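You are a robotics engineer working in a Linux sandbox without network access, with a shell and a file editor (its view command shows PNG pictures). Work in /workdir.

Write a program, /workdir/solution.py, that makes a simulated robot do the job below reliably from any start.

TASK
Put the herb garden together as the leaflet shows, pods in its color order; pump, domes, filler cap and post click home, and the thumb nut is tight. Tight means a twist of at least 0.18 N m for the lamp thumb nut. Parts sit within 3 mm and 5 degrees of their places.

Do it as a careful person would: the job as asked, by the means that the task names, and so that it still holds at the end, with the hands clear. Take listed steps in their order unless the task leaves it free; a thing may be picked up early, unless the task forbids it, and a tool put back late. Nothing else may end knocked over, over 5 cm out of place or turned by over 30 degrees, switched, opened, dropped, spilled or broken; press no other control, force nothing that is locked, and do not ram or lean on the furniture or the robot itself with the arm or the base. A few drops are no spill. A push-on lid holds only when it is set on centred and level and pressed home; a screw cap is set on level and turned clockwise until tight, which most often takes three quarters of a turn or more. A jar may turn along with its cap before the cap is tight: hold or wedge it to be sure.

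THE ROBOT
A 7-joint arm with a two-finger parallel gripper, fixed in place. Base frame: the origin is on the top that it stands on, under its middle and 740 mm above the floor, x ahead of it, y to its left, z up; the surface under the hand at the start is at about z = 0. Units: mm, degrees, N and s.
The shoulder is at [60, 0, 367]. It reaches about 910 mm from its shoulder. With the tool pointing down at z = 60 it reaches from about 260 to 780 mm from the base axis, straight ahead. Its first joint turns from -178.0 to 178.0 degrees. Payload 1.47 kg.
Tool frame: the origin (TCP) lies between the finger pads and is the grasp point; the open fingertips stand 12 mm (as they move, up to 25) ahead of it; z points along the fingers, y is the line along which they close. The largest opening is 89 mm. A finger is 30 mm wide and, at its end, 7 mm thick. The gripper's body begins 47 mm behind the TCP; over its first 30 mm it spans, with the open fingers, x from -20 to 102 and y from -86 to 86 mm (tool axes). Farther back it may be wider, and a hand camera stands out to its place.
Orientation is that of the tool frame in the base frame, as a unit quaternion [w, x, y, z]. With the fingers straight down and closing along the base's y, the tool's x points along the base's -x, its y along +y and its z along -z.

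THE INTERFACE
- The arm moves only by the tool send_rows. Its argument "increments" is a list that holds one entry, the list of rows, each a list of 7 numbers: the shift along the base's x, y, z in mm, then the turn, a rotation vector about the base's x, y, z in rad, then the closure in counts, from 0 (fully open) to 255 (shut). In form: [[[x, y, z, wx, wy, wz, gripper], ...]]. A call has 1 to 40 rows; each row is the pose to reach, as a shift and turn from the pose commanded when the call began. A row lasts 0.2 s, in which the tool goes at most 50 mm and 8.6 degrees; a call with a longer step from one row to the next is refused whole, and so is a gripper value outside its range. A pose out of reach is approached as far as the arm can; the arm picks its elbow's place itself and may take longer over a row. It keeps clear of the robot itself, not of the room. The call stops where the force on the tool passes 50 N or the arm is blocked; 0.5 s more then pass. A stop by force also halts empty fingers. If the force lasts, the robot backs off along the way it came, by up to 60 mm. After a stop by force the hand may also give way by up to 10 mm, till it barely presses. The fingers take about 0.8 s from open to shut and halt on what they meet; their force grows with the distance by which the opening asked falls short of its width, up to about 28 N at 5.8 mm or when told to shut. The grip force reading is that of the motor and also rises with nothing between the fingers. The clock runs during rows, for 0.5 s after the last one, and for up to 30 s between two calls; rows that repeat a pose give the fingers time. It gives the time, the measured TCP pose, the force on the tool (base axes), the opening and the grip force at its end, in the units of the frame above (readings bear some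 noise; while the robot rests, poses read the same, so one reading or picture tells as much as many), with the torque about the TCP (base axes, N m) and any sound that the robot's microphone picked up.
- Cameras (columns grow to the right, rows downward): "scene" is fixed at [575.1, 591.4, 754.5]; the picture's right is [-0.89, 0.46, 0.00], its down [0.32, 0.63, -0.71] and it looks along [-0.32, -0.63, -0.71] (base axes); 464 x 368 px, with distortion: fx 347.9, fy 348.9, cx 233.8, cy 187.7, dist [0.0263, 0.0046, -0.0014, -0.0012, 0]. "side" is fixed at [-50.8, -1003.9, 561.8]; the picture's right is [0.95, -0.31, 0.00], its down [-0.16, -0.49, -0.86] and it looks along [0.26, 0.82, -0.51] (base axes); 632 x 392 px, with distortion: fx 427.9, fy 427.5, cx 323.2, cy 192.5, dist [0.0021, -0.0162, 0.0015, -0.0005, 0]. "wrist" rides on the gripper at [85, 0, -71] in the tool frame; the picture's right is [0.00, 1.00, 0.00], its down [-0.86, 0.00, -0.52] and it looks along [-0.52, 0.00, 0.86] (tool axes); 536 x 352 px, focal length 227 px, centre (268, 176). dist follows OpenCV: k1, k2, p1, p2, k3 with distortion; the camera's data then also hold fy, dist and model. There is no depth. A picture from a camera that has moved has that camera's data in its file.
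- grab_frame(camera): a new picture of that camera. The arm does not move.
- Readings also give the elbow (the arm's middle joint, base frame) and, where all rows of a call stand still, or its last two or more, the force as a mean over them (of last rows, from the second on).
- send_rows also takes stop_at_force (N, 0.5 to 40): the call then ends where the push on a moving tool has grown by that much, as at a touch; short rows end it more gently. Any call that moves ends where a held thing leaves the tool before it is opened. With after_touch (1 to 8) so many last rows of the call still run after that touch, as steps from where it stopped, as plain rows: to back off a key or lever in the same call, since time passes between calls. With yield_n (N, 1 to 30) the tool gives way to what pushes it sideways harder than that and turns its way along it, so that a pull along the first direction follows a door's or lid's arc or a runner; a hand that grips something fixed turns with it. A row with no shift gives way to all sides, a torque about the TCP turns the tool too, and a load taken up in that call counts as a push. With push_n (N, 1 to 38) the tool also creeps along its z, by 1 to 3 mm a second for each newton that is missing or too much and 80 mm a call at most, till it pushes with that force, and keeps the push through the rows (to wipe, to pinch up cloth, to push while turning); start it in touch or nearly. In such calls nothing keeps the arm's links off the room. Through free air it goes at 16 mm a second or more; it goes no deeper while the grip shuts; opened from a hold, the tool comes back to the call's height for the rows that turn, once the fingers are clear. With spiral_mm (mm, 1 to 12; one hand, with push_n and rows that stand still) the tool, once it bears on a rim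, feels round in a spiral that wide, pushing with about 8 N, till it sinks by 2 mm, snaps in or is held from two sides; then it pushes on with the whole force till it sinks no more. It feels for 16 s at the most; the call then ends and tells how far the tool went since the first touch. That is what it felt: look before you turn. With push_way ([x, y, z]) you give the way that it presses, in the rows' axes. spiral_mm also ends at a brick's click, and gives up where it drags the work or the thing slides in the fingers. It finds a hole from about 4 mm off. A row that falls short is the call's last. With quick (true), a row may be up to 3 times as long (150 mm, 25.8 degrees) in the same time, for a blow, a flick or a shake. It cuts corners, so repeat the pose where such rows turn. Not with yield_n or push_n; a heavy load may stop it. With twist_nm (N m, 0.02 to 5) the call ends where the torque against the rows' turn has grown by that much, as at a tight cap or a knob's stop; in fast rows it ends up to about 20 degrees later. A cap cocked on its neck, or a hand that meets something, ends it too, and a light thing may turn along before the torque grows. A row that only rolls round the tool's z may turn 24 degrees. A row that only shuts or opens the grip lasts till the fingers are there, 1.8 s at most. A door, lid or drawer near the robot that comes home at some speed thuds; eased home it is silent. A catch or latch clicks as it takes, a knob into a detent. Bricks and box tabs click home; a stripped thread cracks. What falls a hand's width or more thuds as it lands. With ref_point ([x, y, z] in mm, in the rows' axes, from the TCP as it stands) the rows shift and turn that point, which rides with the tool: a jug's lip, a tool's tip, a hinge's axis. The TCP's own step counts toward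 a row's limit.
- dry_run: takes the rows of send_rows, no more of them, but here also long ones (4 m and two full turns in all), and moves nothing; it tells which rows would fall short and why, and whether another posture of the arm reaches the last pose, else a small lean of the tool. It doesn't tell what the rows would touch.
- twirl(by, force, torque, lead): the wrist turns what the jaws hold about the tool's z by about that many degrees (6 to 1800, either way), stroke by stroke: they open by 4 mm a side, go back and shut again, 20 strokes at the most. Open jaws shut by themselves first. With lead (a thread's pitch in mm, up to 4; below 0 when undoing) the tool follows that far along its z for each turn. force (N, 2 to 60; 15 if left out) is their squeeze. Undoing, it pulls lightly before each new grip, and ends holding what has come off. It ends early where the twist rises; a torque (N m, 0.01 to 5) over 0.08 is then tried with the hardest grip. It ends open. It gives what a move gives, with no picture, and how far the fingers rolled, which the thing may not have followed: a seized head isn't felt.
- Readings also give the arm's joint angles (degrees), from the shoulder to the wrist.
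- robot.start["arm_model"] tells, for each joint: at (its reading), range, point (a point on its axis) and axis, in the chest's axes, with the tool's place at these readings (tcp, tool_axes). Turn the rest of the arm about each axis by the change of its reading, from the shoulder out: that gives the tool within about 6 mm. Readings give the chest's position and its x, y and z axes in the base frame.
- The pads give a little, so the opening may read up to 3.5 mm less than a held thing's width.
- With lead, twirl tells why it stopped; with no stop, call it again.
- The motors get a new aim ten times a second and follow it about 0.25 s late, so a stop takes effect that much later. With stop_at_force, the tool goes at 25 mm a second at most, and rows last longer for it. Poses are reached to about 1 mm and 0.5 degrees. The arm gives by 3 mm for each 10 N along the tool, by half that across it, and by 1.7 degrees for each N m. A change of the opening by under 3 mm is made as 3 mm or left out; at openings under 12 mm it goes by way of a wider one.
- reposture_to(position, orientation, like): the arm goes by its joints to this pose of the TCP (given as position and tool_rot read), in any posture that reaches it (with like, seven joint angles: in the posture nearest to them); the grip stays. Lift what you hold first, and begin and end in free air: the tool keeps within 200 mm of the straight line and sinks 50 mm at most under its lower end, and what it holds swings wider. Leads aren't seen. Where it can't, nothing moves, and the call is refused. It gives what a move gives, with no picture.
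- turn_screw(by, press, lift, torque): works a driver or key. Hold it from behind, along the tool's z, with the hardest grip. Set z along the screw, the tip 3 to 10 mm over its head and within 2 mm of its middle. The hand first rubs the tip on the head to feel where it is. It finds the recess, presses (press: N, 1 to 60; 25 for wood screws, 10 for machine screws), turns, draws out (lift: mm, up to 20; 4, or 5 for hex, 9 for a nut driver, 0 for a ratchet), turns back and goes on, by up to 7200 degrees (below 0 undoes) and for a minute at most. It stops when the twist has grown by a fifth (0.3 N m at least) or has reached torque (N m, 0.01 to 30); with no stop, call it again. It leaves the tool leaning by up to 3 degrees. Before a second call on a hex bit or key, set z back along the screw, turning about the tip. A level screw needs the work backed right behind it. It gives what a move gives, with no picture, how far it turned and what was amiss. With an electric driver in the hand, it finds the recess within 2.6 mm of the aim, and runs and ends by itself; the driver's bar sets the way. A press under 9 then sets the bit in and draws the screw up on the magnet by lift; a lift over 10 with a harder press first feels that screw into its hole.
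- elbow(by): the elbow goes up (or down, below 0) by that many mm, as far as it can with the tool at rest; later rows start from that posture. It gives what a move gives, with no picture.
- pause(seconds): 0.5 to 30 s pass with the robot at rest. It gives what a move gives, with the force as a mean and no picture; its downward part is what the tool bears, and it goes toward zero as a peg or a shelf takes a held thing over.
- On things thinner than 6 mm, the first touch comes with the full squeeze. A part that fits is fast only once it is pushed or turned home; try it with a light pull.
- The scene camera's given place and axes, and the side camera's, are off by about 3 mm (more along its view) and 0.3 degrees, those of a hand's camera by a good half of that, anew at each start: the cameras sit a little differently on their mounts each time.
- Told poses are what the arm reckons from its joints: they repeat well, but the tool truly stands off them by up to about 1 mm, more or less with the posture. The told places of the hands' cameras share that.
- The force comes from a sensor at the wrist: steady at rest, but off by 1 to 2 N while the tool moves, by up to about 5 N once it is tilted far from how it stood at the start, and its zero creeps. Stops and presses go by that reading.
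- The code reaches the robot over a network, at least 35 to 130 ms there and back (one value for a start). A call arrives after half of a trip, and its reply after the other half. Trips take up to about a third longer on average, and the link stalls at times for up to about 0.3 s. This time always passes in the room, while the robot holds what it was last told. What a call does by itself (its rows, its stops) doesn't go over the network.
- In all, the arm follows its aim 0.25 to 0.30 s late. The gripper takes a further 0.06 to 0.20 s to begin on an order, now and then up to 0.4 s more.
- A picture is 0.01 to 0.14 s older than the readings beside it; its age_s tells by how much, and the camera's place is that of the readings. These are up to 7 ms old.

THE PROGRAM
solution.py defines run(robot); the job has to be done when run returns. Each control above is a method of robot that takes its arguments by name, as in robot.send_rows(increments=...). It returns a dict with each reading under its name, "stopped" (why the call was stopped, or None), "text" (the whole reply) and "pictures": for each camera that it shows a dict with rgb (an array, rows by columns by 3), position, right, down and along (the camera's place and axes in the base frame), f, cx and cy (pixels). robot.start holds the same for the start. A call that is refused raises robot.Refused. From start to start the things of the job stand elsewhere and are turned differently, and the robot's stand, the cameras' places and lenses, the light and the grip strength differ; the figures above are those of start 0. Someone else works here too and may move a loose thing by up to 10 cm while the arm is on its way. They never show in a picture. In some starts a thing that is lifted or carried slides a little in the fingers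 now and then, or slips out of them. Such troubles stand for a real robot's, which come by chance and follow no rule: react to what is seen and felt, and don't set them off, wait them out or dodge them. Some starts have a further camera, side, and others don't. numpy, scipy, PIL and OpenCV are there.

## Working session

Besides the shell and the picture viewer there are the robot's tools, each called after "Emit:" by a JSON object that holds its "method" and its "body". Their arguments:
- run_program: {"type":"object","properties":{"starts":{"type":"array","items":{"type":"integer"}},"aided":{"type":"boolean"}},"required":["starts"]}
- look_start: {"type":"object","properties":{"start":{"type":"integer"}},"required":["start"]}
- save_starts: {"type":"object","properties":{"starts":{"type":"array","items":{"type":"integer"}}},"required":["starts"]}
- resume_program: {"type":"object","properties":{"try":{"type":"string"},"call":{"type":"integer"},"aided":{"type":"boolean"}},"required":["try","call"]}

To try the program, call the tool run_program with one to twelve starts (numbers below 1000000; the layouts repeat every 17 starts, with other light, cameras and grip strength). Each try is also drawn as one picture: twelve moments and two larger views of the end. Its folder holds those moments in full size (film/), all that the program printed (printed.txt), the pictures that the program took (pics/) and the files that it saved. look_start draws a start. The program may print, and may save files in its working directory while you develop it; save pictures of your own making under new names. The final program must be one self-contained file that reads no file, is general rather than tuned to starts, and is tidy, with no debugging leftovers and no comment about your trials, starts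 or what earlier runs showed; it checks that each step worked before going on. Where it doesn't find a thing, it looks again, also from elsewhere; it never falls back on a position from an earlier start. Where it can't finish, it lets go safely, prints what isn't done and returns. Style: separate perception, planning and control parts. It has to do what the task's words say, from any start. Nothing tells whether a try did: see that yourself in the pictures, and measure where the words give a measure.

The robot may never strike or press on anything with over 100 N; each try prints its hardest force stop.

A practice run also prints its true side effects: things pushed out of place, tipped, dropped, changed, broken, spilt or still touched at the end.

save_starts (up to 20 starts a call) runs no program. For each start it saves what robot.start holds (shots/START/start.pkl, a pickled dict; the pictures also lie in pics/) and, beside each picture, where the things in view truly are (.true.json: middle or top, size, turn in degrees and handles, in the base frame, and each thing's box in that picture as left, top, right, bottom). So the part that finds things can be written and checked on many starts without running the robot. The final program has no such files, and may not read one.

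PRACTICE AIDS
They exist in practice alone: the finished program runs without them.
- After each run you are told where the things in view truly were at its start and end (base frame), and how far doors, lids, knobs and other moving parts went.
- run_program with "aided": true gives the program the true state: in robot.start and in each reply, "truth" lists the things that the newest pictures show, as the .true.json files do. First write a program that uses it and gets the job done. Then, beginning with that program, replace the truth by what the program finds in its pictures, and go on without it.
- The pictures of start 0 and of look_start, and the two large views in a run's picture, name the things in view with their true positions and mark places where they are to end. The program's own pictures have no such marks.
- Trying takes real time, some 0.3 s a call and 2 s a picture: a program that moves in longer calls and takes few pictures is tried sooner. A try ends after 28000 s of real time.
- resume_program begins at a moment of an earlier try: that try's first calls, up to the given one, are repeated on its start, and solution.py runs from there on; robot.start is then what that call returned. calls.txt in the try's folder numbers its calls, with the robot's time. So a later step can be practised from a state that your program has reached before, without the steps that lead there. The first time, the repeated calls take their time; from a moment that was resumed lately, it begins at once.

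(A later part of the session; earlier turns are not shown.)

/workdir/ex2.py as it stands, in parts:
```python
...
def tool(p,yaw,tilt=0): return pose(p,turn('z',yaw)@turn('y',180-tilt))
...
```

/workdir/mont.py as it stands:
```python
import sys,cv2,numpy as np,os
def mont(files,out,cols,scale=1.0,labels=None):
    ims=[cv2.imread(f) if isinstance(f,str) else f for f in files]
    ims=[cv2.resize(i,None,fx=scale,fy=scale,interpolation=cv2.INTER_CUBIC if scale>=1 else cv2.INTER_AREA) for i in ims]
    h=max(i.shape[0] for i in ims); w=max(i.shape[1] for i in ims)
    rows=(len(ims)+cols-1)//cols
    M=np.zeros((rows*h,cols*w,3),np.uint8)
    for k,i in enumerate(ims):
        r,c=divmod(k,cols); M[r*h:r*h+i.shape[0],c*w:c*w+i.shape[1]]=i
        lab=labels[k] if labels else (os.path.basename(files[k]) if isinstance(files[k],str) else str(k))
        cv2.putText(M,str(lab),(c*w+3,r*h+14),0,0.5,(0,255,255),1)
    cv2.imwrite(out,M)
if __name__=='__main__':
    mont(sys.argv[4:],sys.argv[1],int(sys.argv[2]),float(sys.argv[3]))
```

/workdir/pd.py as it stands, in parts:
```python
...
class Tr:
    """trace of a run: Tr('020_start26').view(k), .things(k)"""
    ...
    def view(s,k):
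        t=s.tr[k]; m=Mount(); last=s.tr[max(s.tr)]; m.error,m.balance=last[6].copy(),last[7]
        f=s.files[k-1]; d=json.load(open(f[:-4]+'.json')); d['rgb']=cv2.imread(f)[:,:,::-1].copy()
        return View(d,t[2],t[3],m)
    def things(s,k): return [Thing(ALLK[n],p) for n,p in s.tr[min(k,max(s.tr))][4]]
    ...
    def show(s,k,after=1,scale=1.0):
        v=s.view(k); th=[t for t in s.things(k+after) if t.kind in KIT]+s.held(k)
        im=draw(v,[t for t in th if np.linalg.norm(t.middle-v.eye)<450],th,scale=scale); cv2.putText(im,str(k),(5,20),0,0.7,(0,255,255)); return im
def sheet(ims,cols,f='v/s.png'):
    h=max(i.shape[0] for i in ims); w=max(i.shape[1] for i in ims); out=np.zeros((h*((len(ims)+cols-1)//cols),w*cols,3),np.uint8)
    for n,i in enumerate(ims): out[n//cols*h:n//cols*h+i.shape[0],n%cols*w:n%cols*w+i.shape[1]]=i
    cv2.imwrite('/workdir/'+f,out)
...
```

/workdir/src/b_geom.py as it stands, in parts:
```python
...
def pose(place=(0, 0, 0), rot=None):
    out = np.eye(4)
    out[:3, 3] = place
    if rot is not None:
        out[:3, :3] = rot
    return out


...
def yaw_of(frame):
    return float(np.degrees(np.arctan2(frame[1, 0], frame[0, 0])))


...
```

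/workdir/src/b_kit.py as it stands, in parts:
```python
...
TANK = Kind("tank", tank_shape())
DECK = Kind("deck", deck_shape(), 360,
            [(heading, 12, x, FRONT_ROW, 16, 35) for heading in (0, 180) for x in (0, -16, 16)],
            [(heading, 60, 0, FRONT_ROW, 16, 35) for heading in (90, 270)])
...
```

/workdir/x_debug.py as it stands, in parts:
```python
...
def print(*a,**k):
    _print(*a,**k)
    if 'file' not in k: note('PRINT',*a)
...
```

```bash
cd /workdir && cat src/e_step.py; cat pd.py; cat x_debug.py
```

```text
# ---- The leaflet's steps ----------------------------------------------------

EASY = 3.0      # a transfer that strains more than this is compared with one by way of a new grip

CLICKING = (PUMP, DOME, CAP, POST)

# The opening with which the fingertips are set on a part's top, and the height of that top.
CROWNS = {PUMP: (14, 30.0), DOME: (0, 38.0), CAP: (0, 24.0), POST: (0, 203.0), NUT: (0, 22.0)}


class Step:
    """The fitting of one part.

    base, place  the step whose part this one sits on, and its seat there
    entry        how far above its seat the part meets what takes it
    rim          a part that stops higher than this above its seat bears on a rim
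    part         the part, once it has been let go at its seat
    proud        how far the part stands above its seat if it sits badly, else None
    fast         whether the part has clicked or been turned tight
    """

    def __init__(self, name, kind, base=None, place=(0, 0, 0), entry=0.0, rim=0.0, hover=None):
        self.name, self.kind, self.base, self.place = name, kind, base, place
        self.entry, self.rim, self.hover = entry, rim, hover or entry + 21
        self.part, self.proud, self.fast, self.done = None, None, False, False

    @property
    def bases(self):
        return [self.base, *self.base.bases] if self.base else []

    @property
    def target(self):
        touching = [step.part for step in self.bases] if self.base.base else []
        return Target(self.base.part.pose @ pose(self.place), touching, self.hover, is_seat=True)


def leaflet_steps(tank, order):
    """The fittings in the leaflet's order, for the pods' colours from left to right."""
    start = Step("tank", TANK)
    start.part = tank
    pump = Step("pump", PUMP, start, (0, -5, 11), 7, 3.5, hover=95)
    deck = Step("deck", DECK, start, (0, 0, 79.5), 9, 1.5)
    baskets = [Step(f"basket {n + 1}", BASKET, deck, (x, POD_ROW, -29), 42, 33) for n, x in enumerate(POD_PLACES)]
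    pods = [Step(f"{colour} pod", PODS[colour], basket, (0, 0, 3.5), 53.5, 44)
            for colour, basket in zip(order, baskets)]
    domes = [Step(f"dome {n + 1}", DOME, basket, (0, 0, 44.5), 23, 4.5) for n, basket in enumerate(baskets)]
    gauge = Step("gauge", GAUGE, deck, (-108, FRONT_ROW, -47.5), 60.5, 45)
    cap = Step("filler cap", CAP, deck, (108, FRONT_ROW, 4.1), 9, 4, hover=45)
    post = Step("post", POST, start, (0, SOCKET, 51.3), 34.7, 25)
    lamp = Step("lamp", LAMP, post, (0, 0, 168), 35, 15)
    nut = Step("thumb nut", NUT, lamp, (0, 0, 24), 11.5, 9)
    return [pump, deck, *baskets, *pods, *domes, gauge, cap, post, lamp, nut]


def footprint(kind, frame, step):
    """Mask of the cells of a grid, centred on the origin, that a kind covers at a pose."""
    reach = int(kind.radius / step) + 2
    cells = np.round(carry(frame, kind.skin)[:, :2] / step + reach).astype(np.int32)
    return cv2.fillConvexPoly(np.zeros((2 * reach + 1, 2 * reach + 1), np.uint8), cv2.convexHull(cells), 1)


def free_spots(scene, part, rest, count=4):
    """Targets on the table, in easy reach and with room round them, at which a part can be set down at a rest."""
    kind, stands, step = part.kind, rest[2, 2] > 0.9, 15.0
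    if kind is GAUGE and stands:
        return []       # it cannot stand on its tip
    line = np.arange(-780, 781, step)
    places = np.stack(np.meshgrid(SHOULDER[0] + line, line, [0.0]), axis=-1).reshape(-1, 3)
    inside, room = scene.on_table(places, 35), np.zeros(len(places), np.float32)
    room[inside] = np.min([thing.distance(places[inside] + height * UP)
                           for thing in scene.without(part).blinds for height in (15, 70, 140)], axis=0)
    centred = shifted(rest, -carry(rest, kind.middle) * (1, 1, 0))
    yaws = np.arange(0, (kind.period or 1) if stands else 360, 15 if kind is DECK else 45)
    frames = [upright(0, 0, 0, yaw_of(part.pose) + yaw) @ centred for yaw in yaws]
    rooms = np.array([cv2.erode(room.reshape(len(line), -1), footprint(kind, frame, step)).ravel() for frame in frames])
    ranges = np.linalg.norm(places[:, :2] - SHOULDER[:2], axis=1)
    costs = 3 * squeeze(rooms - 14, 90) + ((ranges - 430) / 220) ** 2 + ~scene.on_table(places, kind.radius + 60)
    costs += np.where(ranges < 680, np.linalg.norm(places[:, :2] - part.middle[:2], axis=1) / 900, np.inf)
    targets = []
    for _ in range(count):
        best = costs.min(axis=0).argmin()
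        targets += [Target(shifted(frame, places[best]), [scene.top], LIFT, is_seat=False)
                    for frame, cost in zip(frames, costs[:, best]) if np.isfinite(cost)]
        costs[:, np.linalg.norm(places - places[best], axis=1) < 90] = np.inf
    return targets


def side_rests(kind):
    return [rest for rest in kind.rests if abs(rest[2, 2]) < 0.5]


def to_seat(scene, part, step, bound):
    """The best transfer of a part straight to its seat."""
    tilts = (0,) if part.kind is NUT else STEEP_TILTS if part.kind in IN_HOLDER and not part.stands else TILTS
    return plan_transfer(scene, part, grips_of(part.kind, tilts), [step.target], bound)


def to_stand(scene, part, step, bound):
    """The best transfer of a part to a spot where it stands, and from which it goes to its seat with more ease."""
    spots = [spot for spot in free_spots(scene, part, np.eye(4))[:8]
             if to_seat(scene.without(part), Thing(part.kind, spot.pose), step, bound - 1.2)]
    return plan_transfer(scene, part, grips_of(part.kind, TILTS if part.stands else ALL_TILTS, True), spots, bound)


def to_side(scene, part, step, bound):
    """The best transfer of a part to a spot where it lies on its side and from which it can be taken on."""
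    def leads_on(spot):
        return any(plan(scene.without(part), Thing(part.kind, spot.pose), step, 9) for plan in (to_seat, to_stand))

    for rest in side_rests(part.kind):
        for spot in free_spots(scene, part, rest, 2):
            transfer = plan_transfer(scene, part, grips_of(part.kind, ALL_TILTS, True), [spot], bound)
            if transfer and leads_on(spot):
                return transfer
    return None


def to_open(scene, part, step, bound):
    """The best transfer of a part, as it lies, into the open in the middle of the arm's reach."""
    rest = part.kind.rests[part.rest]
    spots = [spot for spot in free_spots(scene, part, rest, 2) if apart(spot.pose, part.pose) > 60]
    return (plan_transfer(scene, part, grips_of(part.kind, ALL_TILTS, True), spots, bound)
            or plan_transfer(scene, part, pinches(part) if part.kind.topples else [], spots, bound))


def plan_step(scene, step, parts):
    """The first transfer on the easiest way of bringing one of some parts to a step's seat; None if there is none."""
    parts, best = sorted(parts, key=lambda part: abs(np.linalg.norm(part.middle - SHOULDER) - 550)), None
    if not parts or not any(plan_put(scene.without(parts[0]), step.kind, grip, step.target)
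                            for grip in grips_of(step.kind, TILTS)):
        return None
    for plan, good_enough in ((to_seat, 0), (to_stand, EASY), (to_side, np.inf), (to_open, np.inf)):
        for part in parts if best is None or best.strain > good_enough else ():
            best = plan(scene, part, step, best.strain - 0.15 if best else np.inf) or best
    return best


def plan_aside(scene, part, grip, origin):
    """A target at which a held part can be got rid of: in the holder, on a free spot, or at the pose it was taken
    from. None if there is none."""
    targets = [spot for rest in (np.eye(4), *side_rests(part.kind)) for spot in free_spots(scene, part, rest, 8)]
    targets.append(Target(origin, [scene.top], LIFT, is_seat=False))
    for holder in scene.all_of(HOLDER) if part.kind is GAUGE else ():
        targets.insert(0, Target(holder.pose @ IN_HOLDER[GAUGE], [holder], LIFT, is_seat=False))
    return next((target for bound in (2.4, np.inf) for target in targets
                 if plan_put(scene, part.kind, grip, target, bound)), None)


def plan_touch(scene, step):
    """The stop at which the fingertips lie on the top of a part in its seat; None if there is none."""
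    opening, height = CROWNS[step.kind]
    scene = scene.without(step.part)
    best, bound = None, np.inf
    for tilt, heading in itertools.product(TILTS, (0, 90) if step.kind.period == 180 else (0,)):
        frame = tool_pose((0, 0, height), heading, tilt) @ pose((-14 * np.sign(tilt), 0, -fingertip(opening)))
        drawback = 0.3 * (tilt != 0) + (tilt / 30) ** 2
        for stop in stops_at(scene, step.target.pose, step.kind, frame, (opening,), (), bound - drawback, 22)[:3]:
            stop.way_in = stop.way_out = way_out(stop.tool, 55, Hand(opening), scene.things)
            if stop.way_in and stop.add_strain_of_ways(scene.things) and stop.strain + drawback < bound:
                best, bound = stop, stop.strain + drawback - 0.1
                break
    return best
"""dev helpers for the real perception"""
import json,glob,os,time,sys
for f in [os.path.basename(f)[:-3] for f in sorted(glob.glob('/workdir/src/*.py'))]: exec(compile(open(f'/workdir/src/{f}.py').read(),f'/workdir/src/{f}.py','exec'))
from mont import mont
np.set_printoptions(precision=1,suppress=True,linewidth=170)
CAMERA0=pose([85,0,-71],np.array([[0,1,0],[-.8562,0,-.5167],[-.5167,0,.8562]]).T)
def load(f,mount,opening=88.8):
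    d=json.load(open(f[:-4]+'.json')); d['rgb']=cv2.imread(f)[:,:,::-1].copy()
    T=pose(d['position'],Rotation.from_matrix(np.c_[d['right'],d['down'],d['along']]).as_matrix())
    v=View(d,T@inverse(CAMERA0),opening,mount); v.file=f; return v
def V(run,n,mount,opening=88.8): return load(glob.glob(f'/workdir/runs/{run:03d}_*/pics/{n:03d}_wrist.png')[0],mount,opening)
def survey(n,mount):
    d0=glob.glob(f'/workdir/runs/00[78]_start{n}')[0]; d=(glob.glob(f'/workdir/runs/018_start{n}')+[d0])[0]
    mount.balance_on_wood([{'rgb':cv2.imread(f)[:,:,::-1]} for f in sorted(glob.glob(d+'/pics/*wrist.png'))[1:]])
    return [load(f,mount) for f in sorted(glob.glob(d+'/pics/*wrist.png'))[1:]],json.load(open(d0+'/truth.json'))
def draw(view,things,others=(),size=None,scale=1.0):
    im=(view.rgb[:,:,::-1]*255).astype(np.uint8); E=[Edges(view,t,[*things,*others]) for t in things]
    px=np.vstack([e.pixels for e in E]+[np.zeros((0,2))]); x0=y0=0
    w=nearest_marks(E,0.6)[1] if len(px) else []
    if size and len(px):
        x0,y0=np.maximum(px.min(0)-8,0).astype(int); x1,y1=(px.max(0)+8).astype(int); im=im[y0:y1,x0:x1]; scale=size/max(im.shape[:2])
    elif size: return np.zeros((10,10,3),np.uint8)
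    im=cv2.resize(im,None,fx=scale,fy=scale,interpolation=cv2.INTER_CUBIC)
    for p,k in zip(px,w): cv2.circle(im,tuple(np.round(((p-(x0,y0)+.5)*scale-.5)*16).astype(int)),18,(0,255,0) if k>.4 else (0,0,255),-1,cv2.LINE_AA,4)
    return im
NAMES={'tank':TANK,'deck':DECK,'lamp':LAMP,'pump':PUMP,'basket':BASKET,'dome':DOME,'gauge':GAUGE,'basil':PODS['green'],'chive':PODS['purple'],'dill':PODS['yellow'],'thyme':PODS['red']}
def truth_of(T,kind): return [t for t in T if any(k in t['name'] and v is kind for k,v in NAMES.items())]
def ortho(views,z=0,res=3.0,lim=1000):
    line=np.arange(-lim,lim,res); X,Y=np.meshgrid(line,line[::-1]); P=np.stack([X,Y,0*X+z],-1)
    best=np.full(X.shape,1e9); out=np.zeros(X.shape+(3,),np.uint8)
    for v in views:
        i=v.index(P); d=np.where(v.open[i]&((P-v.eye)@v.camera[:3,2]>0),np.linalg.norm(P-v.eye,axis=-1),1e9); m=d<best
        out[m]=(v.rgb[i][...,::-1]*255).astype(np.uint8)[m]; best=np.minimum(best,d)
    return out,lambda p:(int((p[0]+lim)/res),int((lim-p[1])/res))
ST=Thing(STAND,np.eye(4))
def from_truth(T,k):
    t=truth_of(T,k)[0]; return Thing(k,upright(*t['centre'][:2],0,t['yaw'])@pose((-k.middle[0],-k.middle[1],0)))
def calibrated(n):
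    m=Mount(); views,T=survey(n,m); th=[from_truth(T,k) for k in (TANK,DECK,LAMP)]
    for t in th: align([t],views,[ST,*th],level_frame(t),level_doubt(t,3,1))
    calibrate(m,th,views,[ST,*th]); return m,views,T,th
def rectify(v,frame,x0,x1,y0,y1,s):
    X,Y=np.meshgrid(np.arange(x0,x1,1/s),np.arange(y1,y0,-1/s)); P=carry(frame,np.stack([X,Y,0*X],-1))
    return (np.clip(v.sample(v.rgb,v.project(P)),0,1)[...,::-1]*255*v.shows(P)[...,None]).astype(np.uint8)
import pickle
KINDS={k.name:k for k in KIT}
def scene_of(n):
    outline,things=pickle.load(open(f'/workdir/sc/{n%17}.pkl','rb')); sc=Scene(outline)
    for name,p in things: sc.add(Thing(KINDS[name],p))
    return sc
def topmap(sc,extra=(),res=2.6,size=520):
    im=np.full((size,size,3),255,np.uint8); f=lambda p:(int(size/2-(p[1])/res*1.0),int(size*0.62-p[0]/res))
    cv2.polylines(im,[np.array([f(p) for p in sc.outline])],True,(0,120,200))
    for r in (215,720): cv2.circle(im,f((60,0)),int(r/res),(200,200,200))
    for t in [*sc.things,*extra]:
        if t.kind in (TABLE,WALL): continue
        col=(0,0,255) if t in extra else (150,150,150) if t in sc.fixtures else (0,0,0)
        P=carry(t.pose,t.kind.skin)
        for p in P[P[:,2]<400]: cv2.circle(im,f(p),0,col)
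        if t.kind.bands: cv2.putText(im,t.kind.name[:3],f(t.middle+(10,-22,0)),0,0.35,(255,0,0))
    return im
ALLK={k.name:k for k in [*KIT,TABLE,STAND,WALL,LEAFLET_PROP]}
class Tr:
    """trace of a run: Tr('020_start26').view(k), .things(k)"""
    def __init__(s,run):
        s.d=glob.glob(f'/workdir/runs/{run}')[0]; s.tr={t[1]:t for t in pickle.load(open(s.d+'/trace.pkl','rb'))}
        s.files=sorted(glob.glob(s.d+'/pics/*_wrist.png'),key=lambda f:int(os.path.basename(f).split('_')[0]))[1:]
    def view(s,k):
        t=s.tr[k]; m=Mount(); last=s.tr[max(s.tr)]; m.error,m.balance=last[6].copy(),last[7]
        f=s.files[k-1]; d=json.load(open(f[:-4]+'.json')); d['rgb']=cv2.imread(f)[:,:,::-1].copy()
        return View(d,t[2],t[3],m)
    def things(s,k): return [Thing(ALLK[n],p) for n,p in s.tr[min(k,max(s.tr))][4]]
    def held(s,k): t=s.tr[k]; return [Thing(ALLK[t[5][0]],t[2]@t[5][1])] if t[5] else []
    def show(s,k,after=1,scale=1.0):
        v=s.view(k); th=[t for t in s.things(k+after) if t.kind in KIT]+s.held(k)
        im=draw(v,[t for t in th if np.linalg.norm(t.middle-v.eye)<450],th,scale=scale); cv2.putText(im,str(k),(5,20),0,0.7,(0,255,255)); return im
def sheet(ims,cols,f='v/s.png'):
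    h=max(i.shape[0] for i in ims); w=max(i.shape[1] for i in ims); out=np.zeros((h*((len(ims)+cols-1)//cols),w*cols,3),np.uint8)
    for n,i in enumerate(ims): out[n//cols*h:n//cols*h+i.shape[0],n%cols*w:n%cols*w+i.shape[1]]=i
    cv2.imwrite('/workdir/'+f,out)
def scene_at(T,k):
    outline,_=pickle.load(open(T.d+'/scene.pkl','rb')); sc=Scene(outline)
    for t in T.things(k):
        if t.kind in KIT: sc.add(t)
    return sc
import pickle,time as _t
_log=open('log.txt','w',buffering=1); _T0=_t.time(); _N=[0,0.0]
def note(*a):
    with np.printoptions(precision=1,suppress=True,linewidth=200): _print('[%4.0f %4.0f]'%(_N[1],_t.time()-_T0),*a,file=_log)
_print=print
def print(*a,**k):
    _print(*a,**k)
    if 'file' not in k: note('PRINT',*a)
def _wrap(owner,name,after=None,before=None):
    f=getattr(owner,name) if owner else globals()[name]
    def g(*a,**k):
        b=before(*a,**k) if before else None
        r=f(*a,**k)
        try:
            if after: after(r,b,*a,**k)
        except Exception as e: note('LOGERR',name,repr(e))
        return r
    setattr(owner,name,g) if owner else globals().__setitem__(name,g)
_TRUTH=[None]; _LAST=[None]; _FS=[]
def _rd(self,reply):
    _N[1]=reply['time']; _LAST[0]=reply; _FS.append(np.round(reply['force']).astype(int).tolist())
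    if reply.get('heard') or (reply.get('stopped') and 'as was asked' not in reply['stopped']): note('   reply',reply.get('heard'),reply.get('stopped'),'w',reply['gripper_width'],np.round(reply['joint angles']) if 'blocked' in str(reply.get('stopped')) else '')
_wrap(Arm,'_read',before=_rd)
_TR=[]
def _pic(r,b,self): _N[0]+=1; _TR.append(('pic',_N[0],self.tool,self.opening,[(t.kind.name,t.pose) for t in (_J[0].scene.things if _J[0].scene else [])],_J[0].load and (_J[0].load.kind.name,_J[0].load.in_hand),self.mount.error,self.mount.balance,_TRUTH[0])); pickle.dump(_TR,open('trace.pkl','wb'))
def _picture(self):
    r=self.robot.grab_frame(camera='wrist'); _TRUTH[0]=r.get('truth'); return r['pictures']['wrist'],self.tool,self.opening
Arm.picture=_picture
_wrap(Arm,'picture',_pic)
_J=[None]
_wrap(Job,'__init__',lambda r,b,self,robot:_J.__setitem__(0,self))
def _st(self): return 'z%.1f F%s w%.1f %s'%(self.tool[2,3],np.round(self.force),self.opening,(self.stopped or '')[16:34])
_wrap(Arm,'feel',lambda r,b,self,goal,*a,**k:note('  feel',r,'off',np.round(self.tool[:3,3]-goal[:3,3],1),_st(self)))
_wrap(Arm,'lean_on',lambda r,b,self,f,*a,**k:note('  push',f,k,'moved',np.round(self.tool[:3,3]-b,1),_st(self)),lambda self,*a,**k:self.tool[:3,3].copy())
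_wrap(Arm,'grasp',lambda r,b,self,*a:note('  grasp',_st(self)))
_wrap(Arm,'twirl',lambda r,b,self,*a:note('  twirl',_st(self),np.round(self.joints),_LAST[0].get('fingers rolled'),_LAST[0].get('torque')))
_wrap(Arm,'swing',lambda r,b,self,j:np.abs(self.joints-j).max()>6 and note('  swing off',np.round(self.joints-j)))
def _sa(r,b,scene,thing,views,*a): note('  sight pic',_N[0],thing.kind.name,'m%.2f s%.2f n%d'%(r.match,r.fit.support,r.fit.count),'d',np.round(r.thing.middle-thing.middle,1)[:2],'%.1f'%wrap(yaw_of(r.thing.pose)-yaw_of(thing.pose)))
_wrap(None,'sight_again',_sa)
_AL=[None]
_wrap(None,'align',lambda r,b,things,*a:len(_AL)<2 and _AL.append(r))
def _mb(sc,base,*a): del _AL[1:]; return (sc.built[0].pose,base.pose)
_wrap(None,'measure_garden',lambda r,b,sc,base,p,*a:note('  garden pic',_N[0],r,'s%.2f n%d'%(_AL[1].support,_AL[1].count),'tank',np.round(carry(sc.built[0].pose@inverse(b[0]),p)-p,1)[:2],'%.1f'%wrap(yaw_of(sc.built[0].pose)-yaw_of(b[0])),'base',np.round(carry(base.pose@inverse(b[1]),p)-p,1)[:2]),_mb)
def _fo(r,b,self,views):
    v=views[0]; d=v.tool@self.in_hand; e=v.tool@self.gripped
    note('  slide',np.round(d[:3,3]-e[:3,3],1),np.round(np.degrees(rotvec(d[:3,:3]@e[:3,:3].T)),1),'s%.2f n%d'%(_AL[-1].support,_AL[-1].count) if _AL[-1] else '')
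_wrap(Load,'follow',_fo,lambda *a:_AL.__delitem__(slice(1,None)))
_wrap(None,'plan_step',lambda r,b,sc,step,parts:parts and note('plan',step.name,r and ('%.1f tilt %d at'%(r.strain,round(180-lean_of(r.grip.frame))),np.round(r.part.middle[:2]).tolist(),'' if r.target.is_seat else 'stage lean %d'%lean_of(r.target.pose),'lean %d'%lean_of(r.part.pose))))
def _sv(r,b,self):
    sc=self.scene; note('survey',_N[0],'pics lack',[k.name for k in sc.lacking()],[s.name for s in self.steps[6:10]],'mount',np.round(self.arm.mount.error,2).tolist())
    pickle.dump((sc.outline,[(t.kind.name,t.pose) for t in sc.things if t.kind in KIT]),open('scene.pkl','wb'))
_wrap(Job,'survey',_sv)
_wrap(Job,'press',before=lambda self,step:note(' press',step.name))
_wrap(Job,'look_for',lambda r,b,self,k:note(' looked; lack',[k.name for k in self.scene.lacking()]),lambda self,k:note(' look_for',k.name,self.lost_at))
_wrap(Arm,'bear_down',lambda r,b,self,f,*a:note('  bear',f,'k%.1f'%stiffness_at(self.tool),'moved',np.round(self.tool[:3,3]-b,1),str(_FS).replace(' ','')),lambda self,*a:(_FS.clear(),self.tool[:3,3].copy())[1])
_wrap(None,'find_again',lambda r,b,sc,g,*a:note('  find_again',g[0].kind.name,r,np.round(g[0].middle-b,1)),lambda sc,g,*a:g[0].middle)
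def _ga(r,b,self,c,rad,n):
    for s in r[:3]: note('   cand pic',_N[0],len(self.clues),'views',s.thing.kind.name,'m%.2f s%.2f'%(s.match,s.fit.support),np.round(s.thing.middle),'lean %d'%lean_of(s.thing.pose))
    _SK.append((_N[0],len(self.clues),self.kind.name,c,rad,[(s.match,s.fit.support,s.thing.pose) for s in r])); pickle.dump(_SK,open('seek.pkl','wb'))
_SK=[]
_wrap(Seeker,'sightings',_ga)
_wrap(Job,'touch_top',lambda r,b,self,step,*a:note('  top %.1f'%r,step.fast))
class _Robot:
    def __init__(s,r): s.r=r
    def __getattr__(s,n):
        f=getattr(s.r,n)
        if n!='reposture_to': return f
        def g(**k):
            try: return f(**k)
            except s.r.Refused as e: note('   refused',str(e)[:160],np.round(_J[0].arm.joints),np.round(k['like'])); raise
        return g
_run=run
def run(robot):
    import traceback
    try: _run(_Robot(robot))
    except Exception: note('CRASH',traceback.format_exc()); _print('CRASH')
```

```bash
cd /workdir && cat > t106.py <<'E'
exec(open('pd.py').read())
T=Tr('045_start217')
for k in (18,22,23,24,33,34,38,41,45,48,50,51,56,57,62,68,74,79,85,91):
    t=[t for t in T.things(k+1) if t.kind is TANK][0]
    d=[t for t in T.things(k+1) if t.kind is DECK]
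    print(k,np.round(t.pose[:3,3],1),'%.1f'%yaw_of(t.pose),[ (np.round(x.pose[:3,3],1)) for x in d], np.round(T.view(k).tool[:3,3]))
sheet([T.show(k) for k in (22,23,33,34,37,38,41,48,51)],3)
E
OMP_NUM_THREADS=1 timeout 300 python3 t106.py; cat runs/045_start217/printed.txt | head -40
```

```text
18 [ 134.1 -229.5   -0. ] -169.2 [array([327. ,  88.9,   0. ])] [ 180. -410.  103.]
22 [ 134.5 -228.3   -0. ] -169.4 [array([327. ,  88.9,   0. ])] [ 133. -224.  173.]
23 [ 130.7 -228.6   -0. ] -169.4 [array([327. ,  88.9,   0. ])] [ 131. -224.  170.]
24 [ 130.7 -228.6   -0. ] -169.4 [array([325.8,  86. ,   0. ])] [326.  55. 106.]
33 [ 130.7 -228.6   -0. ] -169.4 [] [ 141. -261.  197.]
34 [ 130.7 -228.6   -0. ] -169.4 [] [ 141. -262.  317.]
38 [ 131.9 -232.6   -0. ] -169.5 [] [ 211. -244.  326.]
41 [ 137.3 -228.7   -0. ] -169.2 [array([349.5,  90.2,   0. ])] [343.  89. 294.]
45 [ 137.3 -228.7   -0. ] -169.2 [] [353. 128. 108.]
48 [ 137.3 -228.7   -0. ] -169.2 [] [ 154. -261.  197.]
50 [ 137.3 -228.7   -0. ] -169.2 [array([ 137.3, -228.7,   79.5])] [ 155. -261.  197.]
51 [ 141.4 -228.8   -0. ] -169.4 [array([ 141.4, -228.8,   79.5])] [ 145. -192.  193.]
56 [ 141.1 -230.    -0. ] -169.2 [array([ 141.2, -230.3,   79.5])] [ 252. -230.  214.]
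57 [ 142.9 -230.4   -0. ] -169.4 [array([ 142.9, -230.6,   79.5])] [ 251. -231.  193.]
62 [ 144.6 -227.3   -0. ] -169.7 [array([ 144.6, -227.6,   79.5])] [ 184. -242.  190.]
68 [ 145.2 -227.4   -0. ] -169.6 [array([ 145.2, -227.8,   79.5])] [ 113. -257.  193.]
74 [ 143.9 -227.4   -0. ] -169.6 [array([ 144.1, -227.8,   79.5])] [  43. -270.  193.]
79 [ 142.7 -229.2   -0. ] -169.7 [array([ 142.9, -229.6,   79.5])] [ 252. -232.  205.]
85 [ 144.3 -230.9   -0. ] -169.5 [array([ 144.5, -231.2,   79.5])] [ 181. -247.  207.]
91 [ 145.  -227.7   -0. ] -169.5 [array([ 145.1, -228. ,   79.5])] [ 114. -257.  205.]
deck: the garden is not where it was
deck: the deck does not go into the tank
filler cap: the part is not where it was
post: the part stops 35 mm above its seat
post: the part stops 35 mm above its seat
post: the part stops 33 mm above its seat
post: the part stops 32 mm above its seat
post: the part stops 30 mm above its seat
post: the part stops 32 mm above its seat
post: the part stops 33 mm above its seat
lamp: the part has left the fingers
lamp: the part stops 40 mm above its seat
lamp: the part stops 40 mm above its seat
lamp: the part stops 35 mm above its seat
lamp: the part stops 35 mm above its seat
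lamp: the part stops 28 mm above its seat
lamp: the part stops 35 mm above its seat
lamp: the garden is not where it was
lamp: the part stops 23 mm above its seat
lamp: the garden is not where it was
lamp: the part stops 28 mm above its seat
lamp: the part stops 29 mm above its seat
Not done: lamp, thumb nut.
```

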